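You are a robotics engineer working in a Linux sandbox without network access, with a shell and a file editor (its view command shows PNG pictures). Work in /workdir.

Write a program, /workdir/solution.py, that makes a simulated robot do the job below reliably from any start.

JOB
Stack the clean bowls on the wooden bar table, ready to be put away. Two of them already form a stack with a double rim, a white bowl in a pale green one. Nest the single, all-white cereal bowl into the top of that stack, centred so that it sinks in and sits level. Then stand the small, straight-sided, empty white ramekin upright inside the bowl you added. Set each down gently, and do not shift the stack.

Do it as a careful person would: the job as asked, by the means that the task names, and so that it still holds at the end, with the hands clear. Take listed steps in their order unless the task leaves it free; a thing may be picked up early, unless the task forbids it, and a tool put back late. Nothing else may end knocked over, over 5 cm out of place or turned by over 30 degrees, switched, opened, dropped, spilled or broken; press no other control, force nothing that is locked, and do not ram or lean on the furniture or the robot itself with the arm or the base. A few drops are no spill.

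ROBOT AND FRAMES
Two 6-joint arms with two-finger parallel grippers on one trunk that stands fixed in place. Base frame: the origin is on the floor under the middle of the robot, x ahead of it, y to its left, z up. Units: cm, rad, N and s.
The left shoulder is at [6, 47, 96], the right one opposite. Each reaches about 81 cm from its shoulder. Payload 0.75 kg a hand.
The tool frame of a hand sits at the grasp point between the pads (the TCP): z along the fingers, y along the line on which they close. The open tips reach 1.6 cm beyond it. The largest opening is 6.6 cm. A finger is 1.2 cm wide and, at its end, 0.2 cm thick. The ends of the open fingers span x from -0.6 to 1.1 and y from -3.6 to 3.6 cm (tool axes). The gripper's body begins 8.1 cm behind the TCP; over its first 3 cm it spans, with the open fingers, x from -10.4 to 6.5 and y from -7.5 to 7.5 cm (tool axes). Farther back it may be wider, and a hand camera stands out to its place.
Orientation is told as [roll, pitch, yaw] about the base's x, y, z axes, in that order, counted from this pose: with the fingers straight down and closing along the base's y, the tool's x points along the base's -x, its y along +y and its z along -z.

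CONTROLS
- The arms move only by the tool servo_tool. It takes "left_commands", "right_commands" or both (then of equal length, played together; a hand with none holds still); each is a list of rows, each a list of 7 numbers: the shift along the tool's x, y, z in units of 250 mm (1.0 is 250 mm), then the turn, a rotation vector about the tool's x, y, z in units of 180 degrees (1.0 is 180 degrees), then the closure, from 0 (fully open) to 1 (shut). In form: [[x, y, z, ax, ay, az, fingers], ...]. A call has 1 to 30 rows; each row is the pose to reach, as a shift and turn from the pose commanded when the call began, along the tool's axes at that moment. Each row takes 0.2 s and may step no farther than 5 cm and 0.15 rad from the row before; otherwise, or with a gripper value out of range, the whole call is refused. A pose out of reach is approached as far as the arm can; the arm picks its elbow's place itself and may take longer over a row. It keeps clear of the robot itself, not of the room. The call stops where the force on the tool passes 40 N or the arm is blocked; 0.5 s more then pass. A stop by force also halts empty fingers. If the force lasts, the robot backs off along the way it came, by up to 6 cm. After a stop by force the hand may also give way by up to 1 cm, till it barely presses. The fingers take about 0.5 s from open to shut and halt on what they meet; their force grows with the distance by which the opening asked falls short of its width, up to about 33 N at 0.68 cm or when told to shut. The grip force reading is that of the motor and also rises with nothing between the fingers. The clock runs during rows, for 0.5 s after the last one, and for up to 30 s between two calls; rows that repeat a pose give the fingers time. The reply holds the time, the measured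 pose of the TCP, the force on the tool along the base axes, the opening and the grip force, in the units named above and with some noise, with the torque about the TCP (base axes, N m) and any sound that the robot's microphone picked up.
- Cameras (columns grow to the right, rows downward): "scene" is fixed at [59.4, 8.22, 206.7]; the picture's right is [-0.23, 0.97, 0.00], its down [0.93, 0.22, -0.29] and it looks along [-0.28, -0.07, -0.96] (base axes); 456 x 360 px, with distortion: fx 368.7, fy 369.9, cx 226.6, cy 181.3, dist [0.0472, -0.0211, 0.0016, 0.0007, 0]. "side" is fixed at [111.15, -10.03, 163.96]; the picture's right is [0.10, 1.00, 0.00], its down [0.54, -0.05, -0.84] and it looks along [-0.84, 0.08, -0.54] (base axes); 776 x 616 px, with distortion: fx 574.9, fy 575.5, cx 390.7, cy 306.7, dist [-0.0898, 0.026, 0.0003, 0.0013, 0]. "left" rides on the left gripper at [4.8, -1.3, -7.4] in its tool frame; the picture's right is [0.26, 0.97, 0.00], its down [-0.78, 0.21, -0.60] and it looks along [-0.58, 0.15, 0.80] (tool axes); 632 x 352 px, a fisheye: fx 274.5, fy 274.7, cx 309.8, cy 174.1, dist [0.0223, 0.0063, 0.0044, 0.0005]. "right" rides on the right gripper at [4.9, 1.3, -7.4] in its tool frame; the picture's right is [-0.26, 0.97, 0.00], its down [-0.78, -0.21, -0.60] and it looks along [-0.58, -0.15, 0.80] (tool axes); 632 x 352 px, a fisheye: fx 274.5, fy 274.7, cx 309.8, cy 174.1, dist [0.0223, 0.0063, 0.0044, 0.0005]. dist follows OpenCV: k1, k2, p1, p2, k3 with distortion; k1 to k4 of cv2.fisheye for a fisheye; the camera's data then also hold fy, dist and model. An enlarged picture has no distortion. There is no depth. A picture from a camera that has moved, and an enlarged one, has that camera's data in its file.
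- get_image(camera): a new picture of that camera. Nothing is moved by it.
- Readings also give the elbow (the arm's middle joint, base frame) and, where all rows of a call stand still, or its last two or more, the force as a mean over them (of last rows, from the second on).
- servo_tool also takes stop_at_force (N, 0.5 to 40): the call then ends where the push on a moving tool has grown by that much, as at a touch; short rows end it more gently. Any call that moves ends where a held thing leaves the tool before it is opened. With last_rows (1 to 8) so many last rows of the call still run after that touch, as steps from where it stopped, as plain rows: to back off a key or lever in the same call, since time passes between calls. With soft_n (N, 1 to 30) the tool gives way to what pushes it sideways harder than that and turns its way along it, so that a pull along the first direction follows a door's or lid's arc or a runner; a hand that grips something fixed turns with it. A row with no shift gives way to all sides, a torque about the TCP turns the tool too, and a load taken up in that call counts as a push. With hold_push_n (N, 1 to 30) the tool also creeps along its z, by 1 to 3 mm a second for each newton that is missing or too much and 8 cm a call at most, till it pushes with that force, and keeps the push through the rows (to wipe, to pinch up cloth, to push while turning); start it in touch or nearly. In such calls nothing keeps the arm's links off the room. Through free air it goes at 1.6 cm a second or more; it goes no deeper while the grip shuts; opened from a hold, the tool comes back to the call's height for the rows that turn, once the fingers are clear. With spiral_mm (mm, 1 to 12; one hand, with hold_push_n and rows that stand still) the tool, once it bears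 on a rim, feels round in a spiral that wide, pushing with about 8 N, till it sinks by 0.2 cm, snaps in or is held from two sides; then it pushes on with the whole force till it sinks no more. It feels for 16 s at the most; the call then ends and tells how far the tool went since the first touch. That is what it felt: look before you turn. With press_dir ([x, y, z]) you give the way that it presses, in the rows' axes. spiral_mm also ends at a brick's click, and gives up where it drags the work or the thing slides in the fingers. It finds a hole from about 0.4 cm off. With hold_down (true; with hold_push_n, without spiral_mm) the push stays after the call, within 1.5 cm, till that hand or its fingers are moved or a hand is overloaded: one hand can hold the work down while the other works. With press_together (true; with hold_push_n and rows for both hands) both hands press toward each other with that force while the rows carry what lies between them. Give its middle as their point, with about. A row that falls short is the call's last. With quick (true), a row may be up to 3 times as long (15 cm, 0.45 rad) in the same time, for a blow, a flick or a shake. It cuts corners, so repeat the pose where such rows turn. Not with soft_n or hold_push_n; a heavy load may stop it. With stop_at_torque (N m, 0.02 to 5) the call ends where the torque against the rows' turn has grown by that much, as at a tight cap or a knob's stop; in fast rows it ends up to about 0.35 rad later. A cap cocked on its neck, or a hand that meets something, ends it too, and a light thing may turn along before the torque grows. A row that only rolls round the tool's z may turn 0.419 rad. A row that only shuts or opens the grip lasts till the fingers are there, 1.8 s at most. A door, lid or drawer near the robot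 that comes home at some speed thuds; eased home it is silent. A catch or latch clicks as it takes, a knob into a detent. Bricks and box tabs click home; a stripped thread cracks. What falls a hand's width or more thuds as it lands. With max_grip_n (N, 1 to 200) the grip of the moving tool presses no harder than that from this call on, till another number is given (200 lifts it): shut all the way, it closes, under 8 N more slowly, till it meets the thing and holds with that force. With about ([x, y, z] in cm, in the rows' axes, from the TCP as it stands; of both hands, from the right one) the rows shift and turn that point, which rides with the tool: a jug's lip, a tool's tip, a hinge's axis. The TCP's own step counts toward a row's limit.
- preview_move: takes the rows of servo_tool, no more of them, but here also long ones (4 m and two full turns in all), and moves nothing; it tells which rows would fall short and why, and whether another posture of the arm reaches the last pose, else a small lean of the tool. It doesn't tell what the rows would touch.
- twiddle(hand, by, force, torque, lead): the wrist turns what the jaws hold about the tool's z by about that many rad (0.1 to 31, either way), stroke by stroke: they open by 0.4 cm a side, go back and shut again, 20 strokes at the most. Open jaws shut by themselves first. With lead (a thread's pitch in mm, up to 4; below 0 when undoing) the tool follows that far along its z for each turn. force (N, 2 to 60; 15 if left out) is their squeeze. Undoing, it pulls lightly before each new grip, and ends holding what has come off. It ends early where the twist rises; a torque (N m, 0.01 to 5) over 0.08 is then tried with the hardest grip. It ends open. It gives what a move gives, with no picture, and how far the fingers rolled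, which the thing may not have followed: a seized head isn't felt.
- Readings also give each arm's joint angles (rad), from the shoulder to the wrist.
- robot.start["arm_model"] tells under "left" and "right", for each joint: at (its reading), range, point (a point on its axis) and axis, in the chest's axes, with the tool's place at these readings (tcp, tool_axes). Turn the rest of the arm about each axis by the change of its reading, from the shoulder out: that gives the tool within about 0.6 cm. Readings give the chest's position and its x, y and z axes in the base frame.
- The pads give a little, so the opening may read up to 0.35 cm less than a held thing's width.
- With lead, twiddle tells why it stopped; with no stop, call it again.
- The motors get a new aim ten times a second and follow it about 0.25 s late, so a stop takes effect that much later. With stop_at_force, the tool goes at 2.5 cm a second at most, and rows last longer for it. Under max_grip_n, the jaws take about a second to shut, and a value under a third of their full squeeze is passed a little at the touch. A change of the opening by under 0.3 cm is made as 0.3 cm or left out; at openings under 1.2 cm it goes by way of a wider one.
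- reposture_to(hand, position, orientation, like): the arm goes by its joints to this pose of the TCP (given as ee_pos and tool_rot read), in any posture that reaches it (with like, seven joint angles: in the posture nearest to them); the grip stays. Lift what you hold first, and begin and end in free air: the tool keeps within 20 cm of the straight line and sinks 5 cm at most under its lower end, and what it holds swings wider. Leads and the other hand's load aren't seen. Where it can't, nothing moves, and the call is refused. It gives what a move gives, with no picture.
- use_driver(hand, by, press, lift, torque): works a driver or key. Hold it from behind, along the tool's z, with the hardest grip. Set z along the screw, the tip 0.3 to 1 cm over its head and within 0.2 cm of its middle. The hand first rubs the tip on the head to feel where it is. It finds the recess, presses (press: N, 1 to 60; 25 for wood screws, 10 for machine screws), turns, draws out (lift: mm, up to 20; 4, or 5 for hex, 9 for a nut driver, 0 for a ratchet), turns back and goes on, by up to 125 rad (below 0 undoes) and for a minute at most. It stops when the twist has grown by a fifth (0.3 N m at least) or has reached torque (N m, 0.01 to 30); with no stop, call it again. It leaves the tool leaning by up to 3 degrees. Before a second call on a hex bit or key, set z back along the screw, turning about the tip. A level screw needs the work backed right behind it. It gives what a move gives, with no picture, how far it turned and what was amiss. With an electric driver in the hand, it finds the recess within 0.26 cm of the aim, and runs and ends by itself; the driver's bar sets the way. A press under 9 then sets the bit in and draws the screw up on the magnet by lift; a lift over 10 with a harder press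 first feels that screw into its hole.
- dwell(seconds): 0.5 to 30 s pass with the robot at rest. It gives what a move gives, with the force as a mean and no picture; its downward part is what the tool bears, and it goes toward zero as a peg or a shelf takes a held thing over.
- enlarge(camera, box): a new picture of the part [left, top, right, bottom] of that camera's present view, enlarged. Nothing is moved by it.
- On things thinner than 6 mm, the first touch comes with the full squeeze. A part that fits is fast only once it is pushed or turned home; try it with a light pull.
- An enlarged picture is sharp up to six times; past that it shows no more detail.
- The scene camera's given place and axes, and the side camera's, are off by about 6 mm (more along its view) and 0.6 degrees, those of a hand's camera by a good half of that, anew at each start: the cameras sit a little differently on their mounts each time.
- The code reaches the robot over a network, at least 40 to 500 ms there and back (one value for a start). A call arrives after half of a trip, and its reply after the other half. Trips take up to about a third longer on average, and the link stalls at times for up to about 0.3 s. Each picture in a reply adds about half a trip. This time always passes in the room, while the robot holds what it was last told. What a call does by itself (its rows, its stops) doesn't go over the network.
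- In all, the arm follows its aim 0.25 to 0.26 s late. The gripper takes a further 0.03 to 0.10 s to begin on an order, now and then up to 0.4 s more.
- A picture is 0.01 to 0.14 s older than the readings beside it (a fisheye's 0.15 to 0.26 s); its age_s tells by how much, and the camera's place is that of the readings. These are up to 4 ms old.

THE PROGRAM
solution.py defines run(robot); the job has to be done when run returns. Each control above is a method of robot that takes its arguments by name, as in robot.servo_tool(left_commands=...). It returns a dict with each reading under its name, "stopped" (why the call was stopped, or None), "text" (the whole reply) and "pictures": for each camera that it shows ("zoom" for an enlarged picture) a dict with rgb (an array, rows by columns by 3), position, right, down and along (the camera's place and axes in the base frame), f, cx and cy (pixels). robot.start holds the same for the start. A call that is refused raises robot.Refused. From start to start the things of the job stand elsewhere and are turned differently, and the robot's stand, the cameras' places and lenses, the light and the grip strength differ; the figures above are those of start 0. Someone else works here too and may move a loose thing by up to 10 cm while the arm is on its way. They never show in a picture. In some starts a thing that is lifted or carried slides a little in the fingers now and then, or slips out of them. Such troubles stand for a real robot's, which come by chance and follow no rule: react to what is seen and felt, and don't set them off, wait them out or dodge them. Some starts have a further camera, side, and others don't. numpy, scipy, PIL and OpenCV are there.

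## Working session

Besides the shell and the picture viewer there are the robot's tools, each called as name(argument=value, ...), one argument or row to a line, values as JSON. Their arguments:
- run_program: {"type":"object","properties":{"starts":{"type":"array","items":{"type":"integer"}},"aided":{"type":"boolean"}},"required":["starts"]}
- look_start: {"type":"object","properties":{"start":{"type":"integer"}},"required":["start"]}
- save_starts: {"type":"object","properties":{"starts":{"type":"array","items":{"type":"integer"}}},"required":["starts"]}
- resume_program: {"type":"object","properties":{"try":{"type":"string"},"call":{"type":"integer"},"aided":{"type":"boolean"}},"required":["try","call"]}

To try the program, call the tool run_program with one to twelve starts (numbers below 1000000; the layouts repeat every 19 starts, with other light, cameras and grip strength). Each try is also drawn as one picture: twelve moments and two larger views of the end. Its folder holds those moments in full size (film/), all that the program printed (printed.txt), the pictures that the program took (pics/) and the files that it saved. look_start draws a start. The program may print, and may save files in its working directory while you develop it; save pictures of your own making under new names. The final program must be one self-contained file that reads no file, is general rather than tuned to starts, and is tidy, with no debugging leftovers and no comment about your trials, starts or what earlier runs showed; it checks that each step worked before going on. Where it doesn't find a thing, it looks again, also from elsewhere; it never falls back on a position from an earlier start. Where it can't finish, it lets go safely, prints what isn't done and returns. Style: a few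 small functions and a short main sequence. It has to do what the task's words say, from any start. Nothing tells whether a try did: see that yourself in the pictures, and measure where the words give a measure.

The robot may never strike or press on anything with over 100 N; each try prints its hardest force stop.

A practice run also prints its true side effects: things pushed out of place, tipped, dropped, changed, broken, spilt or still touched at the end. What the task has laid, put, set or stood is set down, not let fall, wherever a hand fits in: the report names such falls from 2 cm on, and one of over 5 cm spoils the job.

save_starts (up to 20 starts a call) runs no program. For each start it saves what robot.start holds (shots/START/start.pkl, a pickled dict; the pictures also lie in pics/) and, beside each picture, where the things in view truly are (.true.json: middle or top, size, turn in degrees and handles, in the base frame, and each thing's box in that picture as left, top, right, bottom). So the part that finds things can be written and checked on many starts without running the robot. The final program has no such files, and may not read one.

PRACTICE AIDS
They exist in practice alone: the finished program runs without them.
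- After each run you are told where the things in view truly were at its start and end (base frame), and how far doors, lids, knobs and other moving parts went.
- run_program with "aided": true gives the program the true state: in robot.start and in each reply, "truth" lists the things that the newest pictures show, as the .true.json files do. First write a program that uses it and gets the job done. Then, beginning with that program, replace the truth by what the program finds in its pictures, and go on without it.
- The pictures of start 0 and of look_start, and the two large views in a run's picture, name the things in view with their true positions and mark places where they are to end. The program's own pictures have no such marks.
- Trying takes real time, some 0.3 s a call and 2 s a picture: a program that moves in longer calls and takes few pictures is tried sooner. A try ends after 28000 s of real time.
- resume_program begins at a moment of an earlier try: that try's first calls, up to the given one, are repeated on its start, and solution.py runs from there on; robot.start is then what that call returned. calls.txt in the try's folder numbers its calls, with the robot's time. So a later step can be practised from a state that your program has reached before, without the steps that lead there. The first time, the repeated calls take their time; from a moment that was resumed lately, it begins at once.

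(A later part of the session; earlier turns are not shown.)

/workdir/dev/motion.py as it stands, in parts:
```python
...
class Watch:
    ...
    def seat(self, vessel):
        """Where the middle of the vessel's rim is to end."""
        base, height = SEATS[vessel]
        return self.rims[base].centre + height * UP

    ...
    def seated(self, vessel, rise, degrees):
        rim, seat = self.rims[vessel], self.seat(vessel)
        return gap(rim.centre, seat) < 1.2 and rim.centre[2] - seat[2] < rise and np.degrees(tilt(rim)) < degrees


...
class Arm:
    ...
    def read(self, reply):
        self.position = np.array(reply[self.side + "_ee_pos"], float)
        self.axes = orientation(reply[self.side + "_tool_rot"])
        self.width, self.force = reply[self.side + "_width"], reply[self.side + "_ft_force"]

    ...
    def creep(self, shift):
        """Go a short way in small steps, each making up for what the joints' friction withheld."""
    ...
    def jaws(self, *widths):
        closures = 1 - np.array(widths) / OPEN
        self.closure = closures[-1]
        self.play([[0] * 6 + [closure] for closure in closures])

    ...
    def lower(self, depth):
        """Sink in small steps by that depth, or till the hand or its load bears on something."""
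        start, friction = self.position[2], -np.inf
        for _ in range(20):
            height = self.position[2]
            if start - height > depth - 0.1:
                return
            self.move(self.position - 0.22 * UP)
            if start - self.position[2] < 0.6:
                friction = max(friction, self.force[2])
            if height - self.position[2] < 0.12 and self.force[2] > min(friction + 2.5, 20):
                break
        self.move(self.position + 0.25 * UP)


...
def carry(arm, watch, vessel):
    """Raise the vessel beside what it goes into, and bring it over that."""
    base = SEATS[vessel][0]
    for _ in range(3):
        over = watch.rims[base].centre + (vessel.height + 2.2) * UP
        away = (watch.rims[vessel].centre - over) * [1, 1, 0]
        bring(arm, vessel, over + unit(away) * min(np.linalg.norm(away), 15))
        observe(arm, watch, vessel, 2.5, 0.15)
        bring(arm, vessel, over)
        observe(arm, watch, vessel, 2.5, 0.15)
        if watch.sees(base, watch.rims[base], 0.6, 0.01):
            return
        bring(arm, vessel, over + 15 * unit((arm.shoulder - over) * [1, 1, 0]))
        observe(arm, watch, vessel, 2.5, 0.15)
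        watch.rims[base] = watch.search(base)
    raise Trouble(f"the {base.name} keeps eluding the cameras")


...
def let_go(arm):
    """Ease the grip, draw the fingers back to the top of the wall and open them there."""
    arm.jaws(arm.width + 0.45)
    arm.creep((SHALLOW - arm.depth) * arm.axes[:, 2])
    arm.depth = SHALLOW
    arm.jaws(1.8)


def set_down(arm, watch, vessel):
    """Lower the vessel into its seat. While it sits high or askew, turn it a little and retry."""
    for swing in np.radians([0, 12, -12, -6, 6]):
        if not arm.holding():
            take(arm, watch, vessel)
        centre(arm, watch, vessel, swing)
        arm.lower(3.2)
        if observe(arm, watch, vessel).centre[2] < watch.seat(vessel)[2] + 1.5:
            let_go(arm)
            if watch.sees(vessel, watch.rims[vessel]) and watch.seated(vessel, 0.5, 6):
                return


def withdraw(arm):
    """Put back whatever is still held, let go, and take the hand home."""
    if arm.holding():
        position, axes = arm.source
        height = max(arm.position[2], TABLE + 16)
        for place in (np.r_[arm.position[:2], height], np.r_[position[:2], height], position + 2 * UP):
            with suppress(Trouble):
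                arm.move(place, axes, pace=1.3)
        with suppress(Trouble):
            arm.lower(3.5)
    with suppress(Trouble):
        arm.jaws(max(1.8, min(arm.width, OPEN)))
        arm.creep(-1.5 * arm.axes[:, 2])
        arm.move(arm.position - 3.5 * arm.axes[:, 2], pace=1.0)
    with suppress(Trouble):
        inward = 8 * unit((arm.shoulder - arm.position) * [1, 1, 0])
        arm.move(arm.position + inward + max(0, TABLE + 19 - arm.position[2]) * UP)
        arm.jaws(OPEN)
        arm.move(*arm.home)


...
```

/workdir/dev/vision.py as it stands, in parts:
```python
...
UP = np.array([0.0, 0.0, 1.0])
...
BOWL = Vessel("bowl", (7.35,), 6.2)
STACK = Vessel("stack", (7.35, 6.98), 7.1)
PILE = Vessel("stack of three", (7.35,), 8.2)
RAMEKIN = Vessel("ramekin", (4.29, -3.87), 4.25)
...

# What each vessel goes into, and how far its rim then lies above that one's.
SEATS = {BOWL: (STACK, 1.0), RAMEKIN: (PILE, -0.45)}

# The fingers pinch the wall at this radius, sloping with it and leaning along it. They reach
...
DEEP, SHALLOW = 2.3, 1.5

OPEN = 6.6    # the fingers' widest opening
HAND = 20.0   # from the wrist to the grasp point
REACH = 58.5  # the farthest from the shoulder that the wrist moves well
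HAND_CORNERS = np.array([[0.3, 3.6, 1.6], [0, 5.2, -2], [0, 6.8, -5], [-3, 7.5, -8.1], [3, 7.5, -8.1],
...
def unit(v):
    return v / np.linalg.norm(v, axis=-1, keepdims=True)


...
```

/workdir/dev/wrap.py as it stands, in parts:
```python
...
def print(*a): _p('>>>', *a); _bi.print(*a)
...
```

```bash
cd /workdir/dev; cat wrap.py; cat summ.py; cat show.py; ls /workdir /workdir/runs | head -80
```

```text
# ======== debugging wrapper
import pickle as _pk, traceback as _tb, inspect as _ins, builtins as _bi
np.set_printoptions(precision=2, suppress=True, linewidth=250)
_LOG = []; _STATE = {'truth': None, 'n': 0, 'nudge': ''}; _TXT = []
_NOSIDE = False
def _p(*a): _TXT.append(' '.join(map(str, a)))
def print(*a): _p('>>>', *a); _bi.print(*a)
class _Proxy:
    def __init__(s, robot):
        s._r = robot; s.start = dict(robot.start); s.Refused = robot.Refused
        if _NOSIDE: s.start['pictures'] = {k: v for k, v in s.start['pictures'].items() if k != 'side'}
    def __getattr__(s, name):
        f = getattr(s._r, name)
        def call(**kw):
            r = f(**kw); _STATE['n'] += 1
            for p in r.get('pictures', {}).values(): p['call'] = _STATE['n']; p['cam'] = kw.get('camera'); p['truth'] = r.get('truth')
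            if name == 'servo_tool':
                h = 'left' if 'left_commands' in kw else 'right'; rows = kw[h + '_commands']
                who = [fr.function for fr in _ins.stack()[1:5] if fr.function not in ('play', 'move', 'jaws', 'bring')][0]
                _p(f"#{_STATE['n']} t{r['time']} {who} n{len(rows)} d{np.array(rows[-1][:3])*25} r{np.linalg.norm(rows[-1][3:6])*180:.0f} p{r[h+'_ee_pos']} F{r[h+'_ft_force']} w{r[h+'_width']} g{r[h+'_finger_force']} q6 {r[h+'_joint angles'][-1]}", r['stopped'] or '', *[l for l in r['text'].split('\n') if 'sound' in l or 'hear' in l or 'short' in l])
            _LOG.append(('call', name, kw, {k: v for k, v in r.items() if k != 'pictures'}))
            return r
        return call
def _true(vessel, views, at):
    want = {'bowl': 'cereal bowl', 'stack': 'sage bowl', 'ramekin': 'ramekin', 'stack of three': 'cereal bowl'}[vessel.name]
    c = [th for v in views for th in v.lens.get('truth') or [] if th['name'] == want and 'centre' in th]
    sage = [th for v in views for th in v.lens.get('truth') or [] if th['name'] == 'sage bowl']
    if vessel.name == 'bowl' and sage: c = [th for th in c if not (gap(np.array(th['centre']), np.array(sage[0]['centre'])) < 1.5 and th['centre'][2] < sage[0]['centre'][2])]
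    return (c[0] if c else None), (sage[0] if sage else None)
def _pack(views): return [({**v.lens, 'rgb': cv2.imencode('.jpg', v.lens['rgb'], [1, 97])[1]}, v.position.copy(), v.axes.copy()) for v in views]
def _shares(views, outline):
    out = []
    for v in views:
        pixel, bright, there = v.edges(outline, 2)
        out.append(float((there & (abs(((v.pixels(outline[:, 0]) - pixel) * bright).sum(1)) < 1.2)).mean()))
    return np.array(out)
_fit_rim = fit_rim
def fit_rim(views, vessel, guess, shift, lean):
    rim, share = _fit_rim(views, vessel, guess, shift, lean)
    th, sage = _true(vessel, views, rim.centre); mid = rim.centre - rim.normal * (2.12 if vessel.name == 'ramekin' else 3.1)
    who = [fr.function for fr in _ins.stack()[1:5] if fr.function not in ('sees', 'observe')][0]
    each = _shares(views, rim.centre + rim_outline(vessel.edges) @ turn_between(UP, rim.normal).T)
    _p(f"  fit[{who}] {vessel.name} {','.join(v.lens.get('cam')[:2] for v in views)}#{views[-1].lens.get('call')} c{rim.centre} n{rim.normal[:2]} dg{np.linalg.norm(rim.centre - guess.centre):.1f} share {share:.2f} {each}",
          f"| true {th['centre']} t{th['tilt']} y{th['yaw']} err {mid - th['centre']}" if th else '', f"sage {sage['centre']} y{sage['yaw']}" if sage and who in ('set_down', 'locate') else '')
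    _LOG.append(('fit', who, vessel.name, _pack(views), tuple(guess), shift, lean, tuple(rim), share, th))
    return rim, share
_fit_outline = fit_outline
def fit_outline(views, outline, origin, shift, spin=(0, 0, 0)):
    out = _fit_outline(views, outline, origin, shift, spin)
    who = _ins.stack()[1].function
    if who != 'fit_rim': _p(f"  outline[{who}] {views[0].lens.get('cam')} shift{out[0]} turn{np.degrees(Rotation.from_matrix(out[1]).as_rotvec())} share {out[2]:.2f}")
    return out
_choose = choose_swing
def choose_swing(arm, vessel, rims):
    s = _choose(arm, vessel, rims); p, a = grip_pose(arm, vessel, rims[vessel], s)
    _p(f"  swing {np.degrees(s):.0f} pitch {np.degrees(Rotation.from_matrix(a.T @ arm.within_reach(p, a)).magnitude()):.0f}")
    return s
_run = run
def run(robot):
    try: _run(_Proxy(robot))
    except Exception: print(_tb.format_exc())
    finally:
        _pk.dump(_LOG, open('log.pkl', 'wb')); open('trace.txt', 'w').write('\n'.join(_TXT) + '\n')
# usage: summ.py prefix : short account of each try
import sys,glob,re,pickle,numpy as np
for d in sorted(glob.glob(f'/workdir/runs/{sys.argv[1]}_start*'),key=lambda s:int(s.split('start')[-1])):
    try: L=open(d+'/trace.txt').read().split('\n')
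    except FileNotFoundError: print(d,'no trace'); continue
    print('==',d.split('/')[-1],[l.split()[1] for l in L if l.startswith('#')][-1], 'grip',max(float(x) for x in re.findall(r' g([\d.]+) ','\n'.join(L))))
    last=''; prev=None
    for l in L:
        if l.startswith('#'): last=' '.join(l.split()[:3])
        if l.startswith('>>>') and 'is nested in' not in l: print('  ',last,l[:95])
        m=re.match(r'  fit\[(\w+)\] (.+?) (\S+)#(\d+) c\[(.*?)\] n\[(.*?)\] dg(\S+) share (\S+)',l)
        if m and m[1] in('set_down','locate','take'):
            c=np.array(m[5].split(),float); n=np.degrees(np.linalg.norm(np.array(m[6].split(),float)))
            t=re.search(r'true (\[.*?\]) (t\S+) (y\S+)',l); s=re.search(r'sage (.*)',l)
            if m[1]=='take' and n<9: continue
            print(f'     {m[1][:3]} {m[2][:4]} #{m[4]} z{c[2]:.2f} t{n:.0f} s{m[8]}',*(t.groups() if t else ''),s[1] if s else '')
# usage: show.py run call [call...] : the pictures of the fits that ended at these calls
import sys; from dbg import *
exec(open('vision.py').read())
V={v.name:v for v in (BOWL,STACK,PILE,RAMEKIN)}
def fits(run):
    for e in pickle.load(open(f'/workdir/runs/{run}/log.pkl','rb')):
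        if e[0]!='fit': continue
        views=[]
        for lens,p,a in e[3]:
            v=View({**lens,'rgb':cv2.imdecode(lens['rgb'],1)}); v.position,v.axes=p,a; views.append(v)
        yield dict(who=e[1],vessel=V[e[2]],views=views,guess=Rim(*e[4]),shift=e[5],lean=e[6],rim=Rim(*e[7]),share=e[8],true=e[9],call=views[-1].lens.get('call'))
if __name__=='__main__':
    ims=[]
    for f in fits(sys.argv[1]):
        if str(f['call']) in sys.argv[2:]:
            o=f['rim'].centre+rim_outline(f['vessel'].edges,30)@turn_between(UP,f['rim'].normal).T
            ims+=[draw(v,o,r=16) for v in f['views']]
    mont(ims,'/workdir/m1.png',3,420)
/workdir:
dev
m1.png
m2.png
m3.png
pics
runs
shots
solution.py
start0

/workdir/runs:
002_start0
003_start0
004_start0
005_start0
006_start0
007_start0
009_start0
010_start10
010_start11
010_start13
010_start2
011_start11
011_start13
012_start11
012_start13
013_start1
013_start13
013_start4
```

```bash
cd /workdir/runs/013_start4; grep -n "" trace.txt | awk '/lower|let_go|creep|set_down/' | sed -n 1,200p | cut -c1-210 | sed -n 8,62p
```

```text
45:#57 t59.3 lower n3 d[-0.03  0.09  0.2 ] r0 p[41.28, 11.42, 109.81] F[13.9, -14.5, 5.8] w0.34 g31.9 q6 1.515 
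46:#58 t60.6 lower n3 d[-0.03  0.09  0.2 ] r0 p[41.29, 11.41, 109.62] F[14.7, -13.2, 5.8] w0.34 g32.1 q6 1.515 
47:#59 t61.9 lower n3 d[-0.03  0.09  0.2 ] r0 p[41.33, 11.36, 109.38] F[12.7, -12.2, 5.6] w0.34 g32.0 q6 1.511 
48:#60 t63.1 lower n3 d[-0.03  0.09  0.2 ] r0 p[41.33, 11.4, 109.1] F[14.6, -12.5, 5.4] w0.34 g32.0 q6 1.511 
49:#61 t64.4 lower n3 d[-0.03  0.09  0.2 ] r0 p[41.29, 11.47, 108.87] F[15.5, -14.7, 6.1] w0.34 g32.1 q6 1.51 
50:#62 t65.7 lower n3 d[-0.03  0.09  0.2 ] r0 p[41.29, 11.47, 108.87] F[12.7, -10.4, 4.1] w0.34 g32.1 q6 1.51 
51:#63 t67.0 lower n3 d[-0.03  0.1   0.2 ] r0 p[41.31, 11.46, 108.83] F[14.6, -12.4, 7.5] w0.34 g32.4 q6 1.51 
52:#64 t68.2 lower n3 d[-0.03  0.1   0.2 ] r0 p[41.3, 11.47, 108.83] F[14.3, -10.2, 8.0] w0.34 g32.2 q6 1.51 
53:#65 t69.5 lower n3 d[-0.03  0.1   0.19] r0 p[41.31, 11.46, 108.82] F[13.0, -9.7, 8.7] w0.34 g32.0 q6 1.51 
54:#66 t70.8 lower n3 d[ 0.03 -0.11 -0.22] r0 p[41.3, 11.46, 108.82] F[3.1, -2.3, -3.6] w0.34 g32.4 q6 1.51 
55:  fit[set_down] bowl sc,si,ri#69 c[ 46.08   6.32 109.07] n[-0.03  0.01] dg0.0 share 0.52 [0.78 0.31 0.46] | true [46.1, 6.9, 105.9] t1 y77.0 err [ 0.06 -0.61  0.07] sage [46.0, 7.0, 104.1] y90.0
56:#70 t73.1 let_go n1 d[0. 0. 0.] r0 p[41.31, 11.42, 108.91] F[6.0, -5.6, 1.0] w0.82 g0.0 q6 1.506 
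57:#71 t74.4 creep n3 d[ 0.  -0.  -0.6] r0 p[41.24, 11.5, 108.92] F[6.7, -7.9, -4.1] w0.82 g0.0 q6 1.504 
58:#72 t75.7 creep n3 d[ 0.   -0.07 -0.6 ] r0 p[41.06, 11.73, 108.97] F[3.4, -4.4, -9.5] w0.85 g0.0 q6 1.504 
59:#73 t76.9 creep n3 d[ 0.03 -0.29 -0.52] r0 p[40.98, 11.86, 109.65] F[-0.6, -0.4, -9.6] w0.92 g0.7 q6 1.504 
60:#74 t77.8 let_go n1 d[0. 0. 0.] r0 p[41.02, 11.85, 110.07] F[-1.1, -0.6, -7.9] w1.81 g0.0 q6 1.503 
61:  fit[set_down] bowl sc,si,ri#77 c[ 45.59   6.74 109.06] n[ 0.02 -0.05] dg0.6 share 0.54 [0.8  0.38 0.41] | true [45.5, 7.5, 105.9] t3 y76.0 err [ 0.03 -0.61  0.06] sage [45.5, 7.3, 104.1] y89.0
71:#95 t94.7 lower n3 d[-0.03  0.09  0.2 ] r0 p[40.14, 10.58, 109.99] F[5.8, -7.1, 5.4] w0.34 g32.0 q6 1.815 
72:#96 t96.0 lower n3 d[-0.03  0.09  0.2 ] r0 p[40.18, 10.58, 109.77] F[5.1, -6.9, 4.6] w0.34 g32.3 q6 1.813 
73:#97 t97.3 lower n3 d[-0.03  0.09  0.2 ] r0 p[40.21, 10.58, 109.72] F[4.5, -5.7, 4.6] w0.34 g31.7 q6 1.812 
74:#98 t98.6 lower n3 d[-0.03  0.09  0.2 ] r0 p[40.19, 10.53, 109.58] F[4.7, -5.8, 5.8] w0.34 g32.0 q6 1.81 
75:#99 t99.8 lower n3 d[-0.03  0.09  0.2 ] r0 p[40.24, 10.52, 109.38] F[6.4, -6.5, 7.1] w0.34 g31.9 q6 1.808 
76:#100 t101.1 lower n3 d[-0.03  0.09  0.2 ] r0 p[40.23, 10.51, 109.14] F[6.2, -8.1, 8.5] w0.34 g31.5 q6 1.806 
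77:#101 t102.3 lower n3 d[-0.03  0.09  0.2 ] r0 p[40.25, 10.49, 109.04] F[6.6, -8.4, 9.7] w0.34 g31.5 q6 1.806 
78:#102 t103.6 lower n3 d[ 0.04 -0.11 -0.22] r0 p[40.23, 10.49, 109.03] F[3.6, -5.0, 3.4] w0.34 g31.8 q6 1.806 
79:  fit[set_down] bowl sc,si,ri#105 c[ 46.26   6.23 108.63] n[-0.02  0.02] dg0.2 share 0.62 [0.72 0.78 0.38] | true [46.2, 6.8, 105.5] t2 y89.0 err [ 0.12 -0.63  0.03] sage [46.0, 7.0, 104.1] y89.0
80:#106 t106.2 let_go n1 d[0. 0. 0.] r0 p[40.29, 10.47, 109.09] F[3.2, -3.3, -0.3] w0.84 g0.0 q6 1.812 
81:#107 t107.3 let_go n1 d[0. 0. 0.] r0 p[40.36, 10.46, 109.24] F[0.2, 0.6, -4.7] w1.78 g0.0 q6 1.812 
82:  fit[set_down] bowl sc,si,ri#110 c[ 45.91   6.6  108.63] n[-0.01  0.02] dg0.5 share 0.59 [0.5  0.86 0.42] | true [45.8, 7.2, 105.5] t2 y89.0 err [ 0.15 -0.67  0.03] sage [45.7, 7.3, 104.1] y88.0
90:#124 t120.6 lower n3 d[-0.03  0.09  0.2 ] r0 p[42.59, 12.67, 110.81] F[3.2, -2.6, 5.3] w0.34 g32.1 q6 1.241 
91:#125 t121.9 lower n3 d[-0.03  0.09  0.2 ] r0 p[42.64, 12.66, 110.57] F[4.1, -3.3, 4.5] w0.34 g32.5 q6 1.239 
92:#126 t123.2 lower n3 d[-0.03  0.09  0.2 ] r0 p[42.66, 12.68, 110.07] F[5.9, -3.9, 5.6] w0.34 g31.6 q6 1.236 
93:#127 t124.5 lower n3 d[-0.03  0.09  0.2 ] r0 p[42.64, 12.63, 109.81] F[3.8, -1.4, 3.1] w0.34 g32.2 q6 1.229 
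94:#128 t125.7 lower n3 d[-0.03  0.09  0.2 ] r0 p[42.65, 12.61, 109.76] F[5.0, -3.8, 5.6] w0.34 g32.0 q6 1.225 
95:#129 t127.0 lower n3 d[-0.03  0.09  0.2 ] r0 p[42.68, 12.57, 109.41] F[6.8, -4.3, 6.2] w0.34 g31.8 q6 1.222 
96:#130 t128.3 lower n3 d[-0.03  0.09  0.2 ] r0 p[42.69, 12.56, 109.28] F[10.4, -6.9, 11.9] w0.34 g32.1 q6 1.22 
97:#131 t129.5 lower n3 d[-0.03  0.09  0.2 ] r0 p[42.69, 12.57, 109.24] F[8.7, -6.3, 13.6] w0.34 g32.0 q6 1.216 
98:#132 t130.8 lower n3 d[ 0.04 -0.11 -0.22] r0 p[42.68, 12.56, 109.24] F[0.1, 0.1, 1.4] w0.34 g32.1 q6 1.216 
99:  fit[set_down] bowl sc,si,ri#135 c[ 46.11   6.2  108.94] n[-0.01  0.02] dg0.2 share 0.58 [0.48 0.38 0.89] | true [46.1, 6.8, 105.8] t1 y63.0 err [ 0.04 -0.65  0.04] sage [46.1, 6.9, 104.1] y89.0
100:#136 t133.1 let_go n1 d[0. 0. 0.] r0 p[42.72, 12.51, 109.27] F[8.0, -5.4, 6.1] w0.89 g0.0 q6 1.22 
101:#137 t134.2 let_go n1 d[0. 0. 0.] r0 p[42.76, 12.56, 109.24] F[2.4, 0.0, 1.7] w1.78 g0.1 q6 1.22 
102:  fit[set_down] bowl sc,si,ri#140 c[ 46.07   6.2  108.91] n[-0.02  0.02] dg0.1 share 0.59 [0.48 0.35 0.91] | true [46.1, 6.8, 105.7] t1 y63.0 err [ 0.02 -0.65  0.12] sage [46.1, 6.9, 104.1] y89.0
114:#162 t152.6 lower n3 d[-0.03  0.09  0.2 ] r0 p[41.91, 12.29, 110.66] F[11.9, -9.8, 3.2] w0.34 g32.1 q6 1.367 
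115:#163 t153.8 lower n3 d[-0.03  0.09  0.2 ] r0 p[41.95, 12.26, 110.65] F[15.3, -12.2, 6.3] w0.34 g32.2 q6 1.365 
116:#164 t155.1 lower n3 d[-0.03  0.09  0.2 ] r0 p[41.97, 12.25, 110.43] F[15.1, -11.6, 6.2] w0.34 g32.0 q6 1.363 
117:#165 t156.4 lower n3 d[-0.03  0.09  0.2 ] r0 p[41.97, 12.25, 110.1] F[15.9, -12.8, 5.4] w0.34 g32.2 q6 1.361 
118:#166 t157.7 lower n3 d[-0.03  0.09  0.2 ] r0 p[41.91, 12.19, 109.79] F[10.6, -9.2, 1.9] w0.34 g32.1 q6 1.356 
119:#167 t158.9 lower n3 d[-0.03  0.09  0.2 ] r0 p[41.94, 12.12, 109.63] F[18.3, -14.0, 6.0] w0.34 g32.1 q6 1.356 
120:#168 t160.2 lower n3 d[-0.03  0.09  0.2 ] r0 p[41.89, 12.11, 109.53] F[17.7, -14.1, 6.2] w0.34 g32.2 q6 1.354 
121:#169 t161.5 lower n3 d[-0.03  0.09  0.2 ] r0 p[41.91, 12.1, 109.47] F[18.9, -14.1, 5.6] w0.34 g31.7 q6 1.353 
122:#170 t162.7 lower n3 d[-0.03  0.09  0.2 ] r0 p[41.92, 12.08, 109.43] F[16.9, -12.9, 7.2] w0.34 g31.9 q6 1.353 
123:#171 t164.0 lower n3 d[-0.03  0.1   0.2 ] r0 p[41.9, 12.11, 109.4] F[16.0, -13.8, 8.3] w0.34 g32.0 q6 1.351 
124:#172 t165.3 lower n3 d[-0.03  0.1   0.19] r0 p[41.92, 12.1, 109.37] F[15.1, -11.9, 9.3] w0.34 g31.7 q6 1.347 
125:#173 t166.5 lower n3 d[ 0.04 -0.11 -0.22] r0 p[41.91, 12.11, 109.37] F[8.6, -9.6, 1.1] w0.34 g32.3 q6 1.347 
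126:  fit[set_down] bowl sc,si,ri#176 c[ 46.2    6.23 109.02] n[-0.01  0.02] dg0.1 share 0.50 [0.77 0.34 0.38] | true [46.1, 6.8, 105.9] t1 y70.0 err [ 0.12 -0.64  0.02] sage [46.1, 6.9, 104.1] y90.0
```

```bash
cd /workdir/runs/013_start4; tail -42 trace.txt | cut -c1-200 | head -30
```

```text
  outline[view] left shift[-0.01 -0.01 -0.  ] turn[ 0.  0. -0.] share 0.87
  fit[pick] ramekin le#245 c[ 30.11   3.39 104.54] n[0.02 0.03] dg0.3 share 0.70 [0.7] | true [30.4, 3.6, 102.1] t0 y-171.0 err [-0.32 -0.28  0.32] 
#246 t243.4 lower n3 d[-0.09 -0.01  0.2 ] r0 p[26.01, 3.82, 104.3] F[3.4, -5.1, 5.1] w6.6 g0.1 q6 2.429 
#247 t244.7 lower n3 d[-0.09 -0.01  0.2 ] r0 p[26.01, 3.83, 104.07] F[5.7, -7.0, 5.8] w6.6 g0.0 q6 2.429 
#248 t246.0 lower n3 d[-0.09 -0.01  0.2 ] r0 p[25.97, 3.84, 103.88] F[4.7, -6.7, 5.6] w6.6 g0.1 q6 2.424 
  outline[view] left shift[-0.   -0.01 -0.02] turn[ 0.  0. -0.] share 0.87
  fit[pick] ramekin le#249 c[ 30.12   3.43 104.54] n[0.02 0.03] dg0.0 share 0.70 [0.7] | true [30.4, 3.6, 102.1] t0 y-171.0 err [-0.32 -0.24  0.33] 
#250 t249.1 take n4 d[0. 0. 0.] r0 p[25.94, 3.82, 103.89] F[3.3, -7.6, 5.6] w0.32 g31.5 q6 2.419 
#251 t251.2 take n7 d[ 1.22  0.09 -2.74] r0 p[25.96, 3.86, 106.5] F[-5.5, 8.7, -8.4] w0.3 g32.4 q6 2.452 
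  fit[take] ramekin sc,si,ri#254 c[ 30.13   2.99 106.85] n[ 0.04 -0.01] dg0.3 share 0.48 [0.21 0.52 0.72] | true [29.9, 3.7, 104.6] t2 y-171.0 err [ 0.15 -0.69  0.13] 
#255 t256.6 carry n9 d[ 3.02 -1.01 -7.61] r3 p[27.15, 4.03, 115.29] F[-9.5, 14.7, -14.9] w0.3 g31.8 q6 2.538 
  fit[carry] ramekin sc,si,ri#258 c[ 31.47   3.38 115.8 ] n[0.01 0.  ] dg0.2 share 0.38 [0.36 0.54 0.23] | true [31.3, 4.1, 113.5] t0 y-169.0 err [ 0.14 -0.72  0.18] 
#259 t262.1 carry n14 d[ -3.08 -14.46  -0.52] r16 p[41.55, 5.86, 114.33] F[-16.5, 15.5, -13.9] w0.3 g32.4 q6 2.539 
  fit[carry] ramekin sc,si,ri#262 c[ 45.54   6.14 114.7 ] n[-0.08  0.05] dg0.5 share 0.27 [0.15 0.08 0.59] | true [45.7, 6.6, 112.6] t5 y-154.0 err [ 0.01 -0.58 -0.01] 
  fit[carry] stack of three sc,si,ri#265 c[ 46.17   6.3  108.68] n[0.01 0.02] dg0.0 share 0.49 [0.64 0.64 0.19] | true [46.0, 6.9, 105.6] t1 y83.0 err [ 0.15 -0.65 -0.02] 
#266 t266.9 centre n4 d[-1.01 -0.51  1.73] r3 p[42.31, 5.99, 112.59] F[-7.4, 5.1, -3.7] w0.3 g32.0 q6 2.539 
  fit[centre] ramekin sc,si,ri#269 c[ 46.39   6.27 112.82] n[-0.05  0.05] dg0.1 share 0.29 [0.45 0.09 0.34] | true [46.4, 6.8, 110.7] t3 y-154.0 err [ 0.08 -0.64  0.  ] 
#270 t270.1 centre n4 d[-1.12  0.25  1.91] r4 p[42.2, 6.14, 110.51] F[2.3, -1.8, 3.8] w0.3 g31.9 q6 2.536 
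  fit[centre] ramekin sc,si,ri#273 c[ 46.25   6.34 110.7 ] n[0.01 0.01] dg0.1 share 0.29 [0.47 0.1  0.3 ] | true [46.1, 7.0, 108.5] t2 y-155.0 err [ 0.14 -0.67  0.08] 
#274 t273.2 lower n3 d[-0.09 -0.    0.2 ] r0 p[42.17, 6.16, 110.03] F[-1.7, 1.7, 0.9] w0.3 g32.4 q6 2.532 
#275 t274.5 lower n3 d[-0.09 -0.01  0.2 ] r0 p[42.19, 6.12, 109.27] F[9.2, -7.4, 7.4] w0.3 g32.2 q6 2.529 
#276 t275.7 lower n3 d[-0.09 -0.01  0.2 ] r0 p[42.24, 6.11, 108.91] F[4.7, -6.0, 4.5] w0.3 g31.7 q6 2.525 
#277 t277.0 lower n3 d[-0.09 -0.01  0.2 ] r0 p[42.25, 6.12, 108.9] F[-0.3, 0.5, -0.1] w0.3 g31.7 q6 2.525 
#278 t278.3 lower n3 d[-0.09 -0.01  0.2 ] r0 p[42.35, 6.05, 108.87] F[6.3, -5.8, 6.8] w0.3 g32.4 q6 2.525 
#279 t279.6 lower n3 d[ 0.1   0.01 -0.23] r0 p[42.35, 6.05, 108.85] F[-4.5, 3.7, -3.8] w0.3 g32.3 q6 2.525 
  fit[set_down] ramekin sc,si,ri#282 c[ 46.46   6.2  109.08] n[ 0.04 -0.02] dg0.1 share 0.32 [0.53 0.22 0.23] | true [46.3, 6.9, 106.8] t3 y-155.0 err [ 0.08 -0.66  0.16] sage [46.1, 7.0, 104.1] y89.0
#283 t282.3 let_go n1 d[0. 0. 0.] r0 p[42.33, 5.96, 108.52] F[-6.1, 4.9, -6.9] w0.81 g0.1 q6 2.524 
#284 t283.6 creep n3 d[ 0.  -0.  -0.6] r0 p[42.2, 6.14, 109.01] F[-9.5, 7.7, -9.9] w0.79 g0.1 q6 2.524 
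#285 t284.9 creep n3 d[-0.01 -0.11 -0.27] r0 p[42.28, 6.37, 109.39] F[-6.5, 4.7, -6.7] w0.79 g0.1 q6 2.524 
#286 t286.0 let_go n1 d[0. 0. 0.] r0 p[42.24, 6.36, 109.67] F[-11.8, 9.7, -10.4] w1.8 g0.1 q6 2.524 
```

```bash
cd /workdir/shots; python3 - <<'E'
import json,glob,numpy as np
for s in range(19):
    f=glob.glob(f'{s}/pics/*scene*.true.json') or glob.glob(f'{s}/*scene*.true.json')
    t=json.load(open(f[0])); t=t if isinstance(t,list) else t.get('things',t)
    if s==0: print([(x['name'],x.get('centre'),x.get('top'),x.get('size')) for x in t])
    st=[x for x in t if x['name']=='sage bowl'][0]['centre']
    out=[]
    for x in t:
        if 'centre' in x and x['name']!='sage bowl':
            d=np.array(x['centre'])-st
            if np.hypot(*d[:2])>1: out.append(f"{x['name'][:10]} {d[0]:.0f},{d[1]:.0f}")
    print(s,st[:2],' | '.join(out))
E
```

```text
[('cereal bowl', [45.0, -3.0, 103.1], None, [14.8, 14.1, 6.2]), ('pantry bowl', None, [51.0, 17.0, 100.5], [5.2, 5.2]), ('ramekin', [33.8, 18.4, 102.1], None, [8.6, 8.6, 4.2]), ('sage bowl', [51.0, 17.0, 104.0], None, [14.8, 14.1, 6.2]), ('cereal bowl', [51.0, 17.0, 103.1], None, [14.8, 14.1, 6.2])]
0 [51.0, 17.0] cereal bow -6,-20 | ramekin -17,1
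1 [56.0, 17.0] cereal bow -6,-20 | ramekin -16,-6
2 [51.0, 17.0] cereal bow -15,-23 | ramekin -17,-6
3 [51.0, 12.0] cereal bow -6,-20 | ramekin -16,-0
4 [46.0, 7.0] cereal bow -6,-20 | ramekin -16,-3
5 [56.0, 17.0] cereal bow -6,-20 | ramekin -16,-3
6 [46.0, 17.0] cereal bow -14,-19 | ramekin -17,5
7 [46.0, 12.0] cereal bow -14,-22 | ramekin -17,5
8 [46.0, 12.0] cereal bow -6,-20 | ramekin -16,4
9 [56.0, 17.0] cereal bow -14,-21 | ramekin -18,2Traceback (most recent call last):
  File "<stdin>", line 6, in <module>
IndexError: list index out of range
```

View /workdir/start0/pics/000_scene.png

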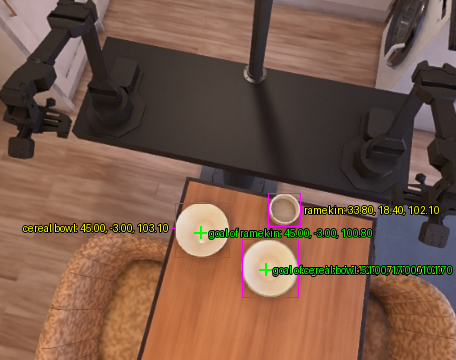

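```bash
cd /workdir/dev; cp motion.py motion_013.py; cp vision.py vision_013.py; python3 - <<'E'
v=open('vision.py').read(); m=open('motion.py').read()
def rep(s,a,b):
    assert s.count(a)==1,a
    return s.replace(a,b)
v=rep(v,'''# What each vessel goes into, and how far its rim then lies above that one's.
SEATS = {BOWL: (STACK, 1.0), RAMEKIN: (PILE, -0.45)}
''','''# What each vessel goes into, how far its rim then lies above that one's, and how far above
# that seat the fingers may let it go.
Seat = namedtuple("Seat", "base height leeway")
SEATS = {BOWL: Seat(STACK, 1.0, 1.5), RAMEKIN: Seat(PILE, -0.45, 0.8)}
''')
v=rep(v,'''OPEN = 6.6    # the fingers' widest opening
''','''OPEN = 6.6    # the fingers' widest opening
LOOSE = 1.5   # an opening that just frees a wall
''')
m=rep(m,'''        base, height = SEATS[vessel]
        return self.rims[base].centre + height * UP''','''        return self.rims[SEATS[vessel].base].centre + SEATS[vessel].height * UP''')
m=rep(m,'base = SEATS[vessel][0]','base = SEATS[vessel].base')
m=rep(m,'self.force[2] > min(friction + 2.5, 20)','self.force[2] > np.clip(friction + 2.5, 8, 20)')
m=rep(m,'''    arm.creep((SHALLOW - arm.depth) * arm.axes[:, 2])
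    arm.depth = SHALLOW
    arm.jaws(1.8)''','''    arm.creep((arm.depth - SHALLOW) * unit(UP - arm.axes[:, 2]))
    arm.depth = SHALLOW
    arm.jaws(LOOSE)''')
m=rep(m,'watch.seat(vessel)[2] + 1.5:','watch.seat(vessel)[2] + SEATS[vessel].leeway:')
m=rep(m,'watch.seated(vessel, 0.5, 6)','watch.seated(vessel, 0.6, 6)')
m=rep(m,'arm.jaws(max(1.8, min(arm.width, OPEN)))','arm.jaws(np.clip(arm.width, LOOSE, OPEN))')
open('vision.py','w').write(v); open('motion.py','w').write(m)
E
cat vision.py motion.py wrap.py > ../solution.py; python3 -c "import ast;ast.parse(open('/workdir/solution.py').read())"
```

```text
(no output)
```

run_program(
  starts=[22,24,25,26,27,28],
  aided=true,
)

```text
start 22: the program ran to its end; ended at 150 s after 150 calls; force stops 0; side effects: none; picture: runs/014_start22/film.png
truly, at the start (base frame, cm): cereal bowl middle [45.0, -8.0, 103.1], turned 90.0 degrees; pantry bowl top [51.0, 12.0, 100.5], turned 90.0 degrees; ramekin middle [35.5, 11.8, 102.1], turned -55.0 degrees; sage bowl middle [51.0, 12.0, 104.0], turned 90.0 degrees; cereal bowl middle [51.0, 12.0, 103.1], turned 90.0 degrees
truly, at the end (base frame, cm): cereal bowl middle [50.9, 12.2, 105.1], turned 91.0 degrees; pantry bowl top [50.9, 12.2, 100.5], turned 91.0 degrees; ramekin middle [50.9, 12.2, 105.5], turned -45.0 degrees; sage bowl middle [50.9, 12.2, 104.1], turned 91.0 degrees; cereal bowl middle [50.9, 12.2, 103.1], turned 91.0 degrees
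The bowl is nested in the stack, and the ramekin stands in it.

start 24: the program ran to its end; ended at 342 s after 272 calls; force stops 0; side effects: none; picture: runs/014_start24/film.png
truly, at the start (base frame, cm): cereal bowl middle [50.0, -3.0, 103.1], turned 90.0 degrees; pantry bowl top [56.0, 17.0, 100.5], turned 90.0 degrees; ramekin middle [39.5, 14.0, 102.1], turned 0.0 degrees; sage bowl middle [56.0, 17.0, 104.0], turned 90.0 degrees; cereal bowl middle [56.0, 17.0, 103.1], turned 90.0 degrees
truly, at the end (base frame, cm): cereal bowl middle [55.8, 17.1, 105.1], turned 91.0 degrees; pantry bowl top [55.8, 17.1, 100.5], turned 91.0 degrees; ramekin middle [55.9, 17.0, 105.5], turned 15.0 degrees; sage bowl middle [55.8, 17.1, 104.1], turned 91.0 degrees; cereal bowl middle [55.8, 17.1, 103.1], turned 91.0 degrees
Looking again: the bowl is no longer where it was.
The bowl is nested in the stack, and the ramekin stands in it.

start 25: the program ran to its end; ended at 281 s after 237 calls; force stops 0; side effects: none; picture: runs/014_start25/film.png
truly, at the start (base frame, cm): cereal bowl middle [31.9, -1.8, 103.1], turned -114.0 degrees; pantry bowl top [46.0, 17.0, 100.5], turned 90.0 degrees; ramekin middle [29.3, 22.0, 102.1], turned -13.0 degrees; sage bowl middle [46.0, 17.0, 104.0], turned 90.0 degrees; cereal bowl middle [46.0, 17.0, 103.1], turned 90.0 degrees
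truly, at the end (base frame, cm): cereal bowl middle [45.8, 17.1, 105.2], turned -91.0 degrees; ramekin middle [45.9, 17.1, 105.5], turned 6.0 degrees; sage bowl middle [45.9, 17.1, 104.1], turned 89.0 degrees; cereal bowl middle [45.9, 17.1, 103.1], turned 89.0 degrees
The bowl is nested in the stack, and the ramekin stands in it.

start 26: the program ran to its end; ended at 198 s after 169 calls; force stops 0; side effects: none; picture: runs/014_start26/film.png
truly, at the start (base frame, cm): cereal bowl middle [32.4, -10.1, 103.1], turned 20.0 degrees; pantry bowl top [46.0, 12.0, 100.5], turned 90.0 degrees; ramekin middle [29.3, 16.9, 102.1], turned -131.0 degrees; sage bowl middle [46.0, 12.0, 104.0], turned 90.0 degrees; cereal bowl middle [46.0, 12.0, 103.1], turned 90.0 degrees
truly, at the end (base frame, cm): cereal bowl middle [45.9, 12.0, 105.5], turned 48.0 degrees; pantry bowl top [45.9, 12.0, 100.5], turned 89.0 degrees; ramekin middle [46.0, 11.9, 105.9], turned -125.0 degrees; sage bowl middle [45.9, 12.0, 104.1], turned 89.0 degrees; cereal bowl middle [45.9, 12.0, 103.1], turned 89.0 degrees
The bowl is nested in the stack, and the ramekin stands in it.

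start 27: the program ran to its end; ended at 204 s after 165 calls; force stops 0; side effects: none; picture: runs/014_start27/film.png
truly, at the start (base frame, cm): cereal bowl middle [40.0, -8.0, 103.1], turned 90.0 degrees; pantry bowl top [46.0, 12.0, 100.5], turned 90.0 degrees; ramekin middle [29.9, 16.3, 102.1], turned 96.0 degrees; sage bowl middle [46.0, 12.0, 104.0], turned 90.0 degrees; cereal bowl middle [46.0, 12.0, 103.1], turned 90.0 degrees
truly, at the end (base frame, cm): cereal bowl middle [45.4, 12.1, 105.2], turned 122.0 degrees; pantry bowl top [45.5, 12.1, 100.5], turned 87.0 degrees; ramekin middle [45.5, 12.1, 105.6], turned 105.0 degrees; sage bowl middle [45.5, 12.1, 104.1], turned 87.0 degrees; cereal bowl middle [45.5, 12.1, 103.1], turned 87.0 degrees
The bowl is nested in the stack, and the ramekin stands in it.

start 28: the program ran to its end; ended at 217 s after 186 calls; force stops 0; side effects: none; picture: runs/014_start28/film.png
truly, at the start (base frame, cm): cereal bowl middle [42.4, -4.2, 103.1], turned -14.0 degrees; pantry bowl top [56.0, 17.0, 100.5], turned 90.0 degrees; ramekin middle [38.4, 18.9, 102.1], turned 15.0 degrees; sage bowl middle [56.0, 17.0, 104.0], turned 90.0 degrees; cereal bowl middle [56.0, 17.0, 103.1], turned 90.0 degrees
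truly, at the end (base frame, cm): cereal bowl middle [55.5, 17.1, 105.1], turned 16.0 degrees; pantry bowl top [55.5, 17.1, 100.5], turned 88.0 degrees; ramekin middle [55.6, 17.0, 105.5], turned 29.0 degrees; sage bowl middle [55.5, 17.1, 104.1], turned 88.0 degrees; cereal bowl middle [55.5, 17.1, 103.1], turned 88.0 degrees
The bowl is nested in the stack, and the ramekin stands in it.
```

```bash
cd /workdir/dev; python3 summ.py 014
```

```text
== 014_start22 t150.0 grip 26.7
     set bowl #59 z109.46 t1 s0.67 [51.0, 11.9, 106.4] t1 y100.0 [51.0, 12.0, 104.1] y90.0
     set bowl #69 z108.30 t2 s0.66 [50.8, 12.2, 105.2] t2 y91.0 [50.9, 12.2, 104.1] y91.0
     loc bowl #81 z108.19 t1 s0.97 [50.8, 12.2, 105.1] t0 y91.0 [50.8, 12.2, 104.1] y91.0
     set rame #132 z107.86 t1 s0.42 [51.0, 12.1, 105.6] t1 y-45.0 [50.9, 12.2, 104.1] y91.0
     set rame #139 z107.73 t2 s0.38 [50.9, 12.2, 105.5] t2 y-45.0 [50.9, 12.2, 104.1] y91.0
     loc rame #149 z107.74 t2 s0.93 [50.9, 12.2, 105.5] t2 y-45.0 [50.9, 12.2, 104.1] y91.0
== 014_start24 t342.1 grip 33.8
   #19 t24.9 pick >>> Looking again: the bowl is no longer where it was.
     loc bowl #34 z106.77 t3 s0.56 [41.9, 1.9, 103.1] t0 y92.0 [56.0, 17.0, 104.0] y90.0
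     set bowl #93 z109.08 t1 s0.77 [56.0, 17.1, 106.0] t0 y98.0 [56.0, 17.1, 104.1] y90.0
     set bowl #103 z108.31 t3 s0.68 [55.7, 17.1, 105.3] t3 y93.0 [55.9, 17.1, 104.1] y93.0
     loc bowl #115 z108.26 t2 s0.79 [55.8, 17.1, 105.2] t2 y93.0 [55.9, 17.1, 104.1] y93.0
     set rame #198 z107.78 t8 s0.60 [56.0, 17.1, 105.5] t8 y15.0 [55.8, 17.2, 104.1] y93.0
     set rame #208 z107.68 t9 s0.56 [56.0, 16.9, 105.4] t10 y9.0 [55.7, 17.1, 104.1] y91.0
     set rame #254 z107.96 t3 s0.55 [56.0, 17.0, 105.7] t3 y15.0 [55.8, 17.1, 104.1] y91.0
     set rame #259 z107.70 t6 s0.54 [55.9, 17.0, 105.5] t6 y15.0 [55.8, 17.1, 104.1] y91.0
     loc rame #271 z107.71 t6 s0.86 [55.9, 17.0, 105.5] t6 y15.0 [55.8, 17.1, 104.1] y91.0
== 014_start25 t280.9 grip 33.4
     set bowl #82 z108.82 t2 s0.46 [46.2, 16.9, 105.7] t1 y-91.0 [46.0, 17.0, 104.1] y90.0
     set bowl #89 z108.25 t1 s0.54 [45.8, 17.2, 105.2] t1 y-91.0 [45.9, 17.1, 104.1] y89.0
     loc bowl #100 z108.31 t1 s0.68 [45.8, 17.2, 105.2] t2 y-91.0 [45.9, 17.1, 104.1] y89.0
     set rame #158 z107.86 t1 s0.32 [45.8, 17.1, 105.6] t1 y-5.0 [45.9, 17.1, 104.1] y89.0
     set rame #168 z107.80 t11 s0.38 [45.5, 16.9, 105.6] t11 y-7.0 [45.8, 17.1, 104.1] y89.0
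     set rame #220 z107.84 t2 s0.42 [45.9, 17.1, 105.6] t1 y8.0 [45.9, 17.1, 104.1] y89.0
     set rame #225 z107.78 t5 s0.39 [45.9, 17.1, 105.5] t4 y6.0 [45.9, 17.1, 104.1] y89.0
     loc rame #236 z107.82 t5 s0.71 [45.9, 17.1, 105.5] t4 y6.0 [45.9, 17.1, 104.1] y89.0
== 014_start26 t198.3 grip 33.7
     set bowl #63 z109.16 t1 s0.84 [45.8, 12.0, 106.1] t0 y46.0 [46.0, 12.0, 104.1] y90.0
     set bowl #71 z108.58 t0 s0.86 [46.0, 12.0, 105.5] t1 y48.0 [46.0, 12.0, 104.1] y90.0
     loc bowl #82 z108.59 t0 s0.97 [46.0, 12.0, 105.5] t1 y48.0 [46.0, 12.0, 104.1] y90.0
     set rame #146 z108.14 t4 s0.53 [46.0, 11.9, 105.9] t3 y-124.0 [46.0, 12.0, 104.1] y90.0
     set rame #157 z108.11 t6 s0.57 [46.0, 11.9, 105.9] t5 y-125.0 [45.9, 12.0, 104.1] y89.0
     loc rame #168 z108.11 t6 s0.92 [46.0, 11.9, 105.9] t5 y-125.0 [45.9, 12.0, 104.1] y89.0
== 014_start27 t203.9 grip 27.8
     set bowl #66 z109.12 t1 s0.84 [46.0, 11.9, 106.0] t1 y119.0 [46.0, 12.0, 104.1] y90.0
     set bowl #74 z108.25 t1 s0.83 [45.4, 12.1, 105.2] t2 y123.0 [45.5, 12.1, 104.1] y87.0
     loc bowl #85 z108.33 t3 s0.99 [45.4, 12.2, 105.3] t3 y123.0 [45.5, 12.1, 104.1] y87.0
     set rame #146 z107.86 t1 s0.60 [45.5, 12.1, 105.6] t1 y106.0 [45.5, 12.1, 104.1] y87.0
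     set rame #153 z107.84 t1 s0.62 [45.5, 12.1, 105.6] t1 y105.0 [45.5, 12.1, 104.1] y87.0
     loc rame #164 z107.85 t1 s0.94 [45.5, 12.1, 105.6] t1 y105.0 [45.5, 12.1, 104.1] y87.0
== 014_start28 t217.3 grip 33.7
     set bowl #70 z109.01 t2 s0.57 [55.9, 16.8, 105.9] t1 y19.0 [55.9, 17.0, 104.1] y90.0
     set bowl #77 z108.37 t2 s0.65 [55.3, 17.1, 105.3] t3 y18.0 [55.5, 17.2, 104.1] y89.0
     loc bowl #89 z108.34 t2 s0.84 [55.3, 17.2, 105.3] t3 y17.0 [55.5, 17.2, 104.1] y89.0
     set rame #166 z107.82 t7 s0.46 [55.6, 17.0, 105.6] t6 y29.0 [55.5, 17.2, 104.1] y89.0
     set rame #173 z107.70 t6 s0.49 [55.6, 17.0, 105.5] t5 y29.0 [55.5, 17.1, 104.1] y88.0
     loc rame #185 z107.71 t6 s0.88 [55.6, 17.0, 105.5] t5 y29.0 [55.5, 17.1, 104.1] y88.0
```

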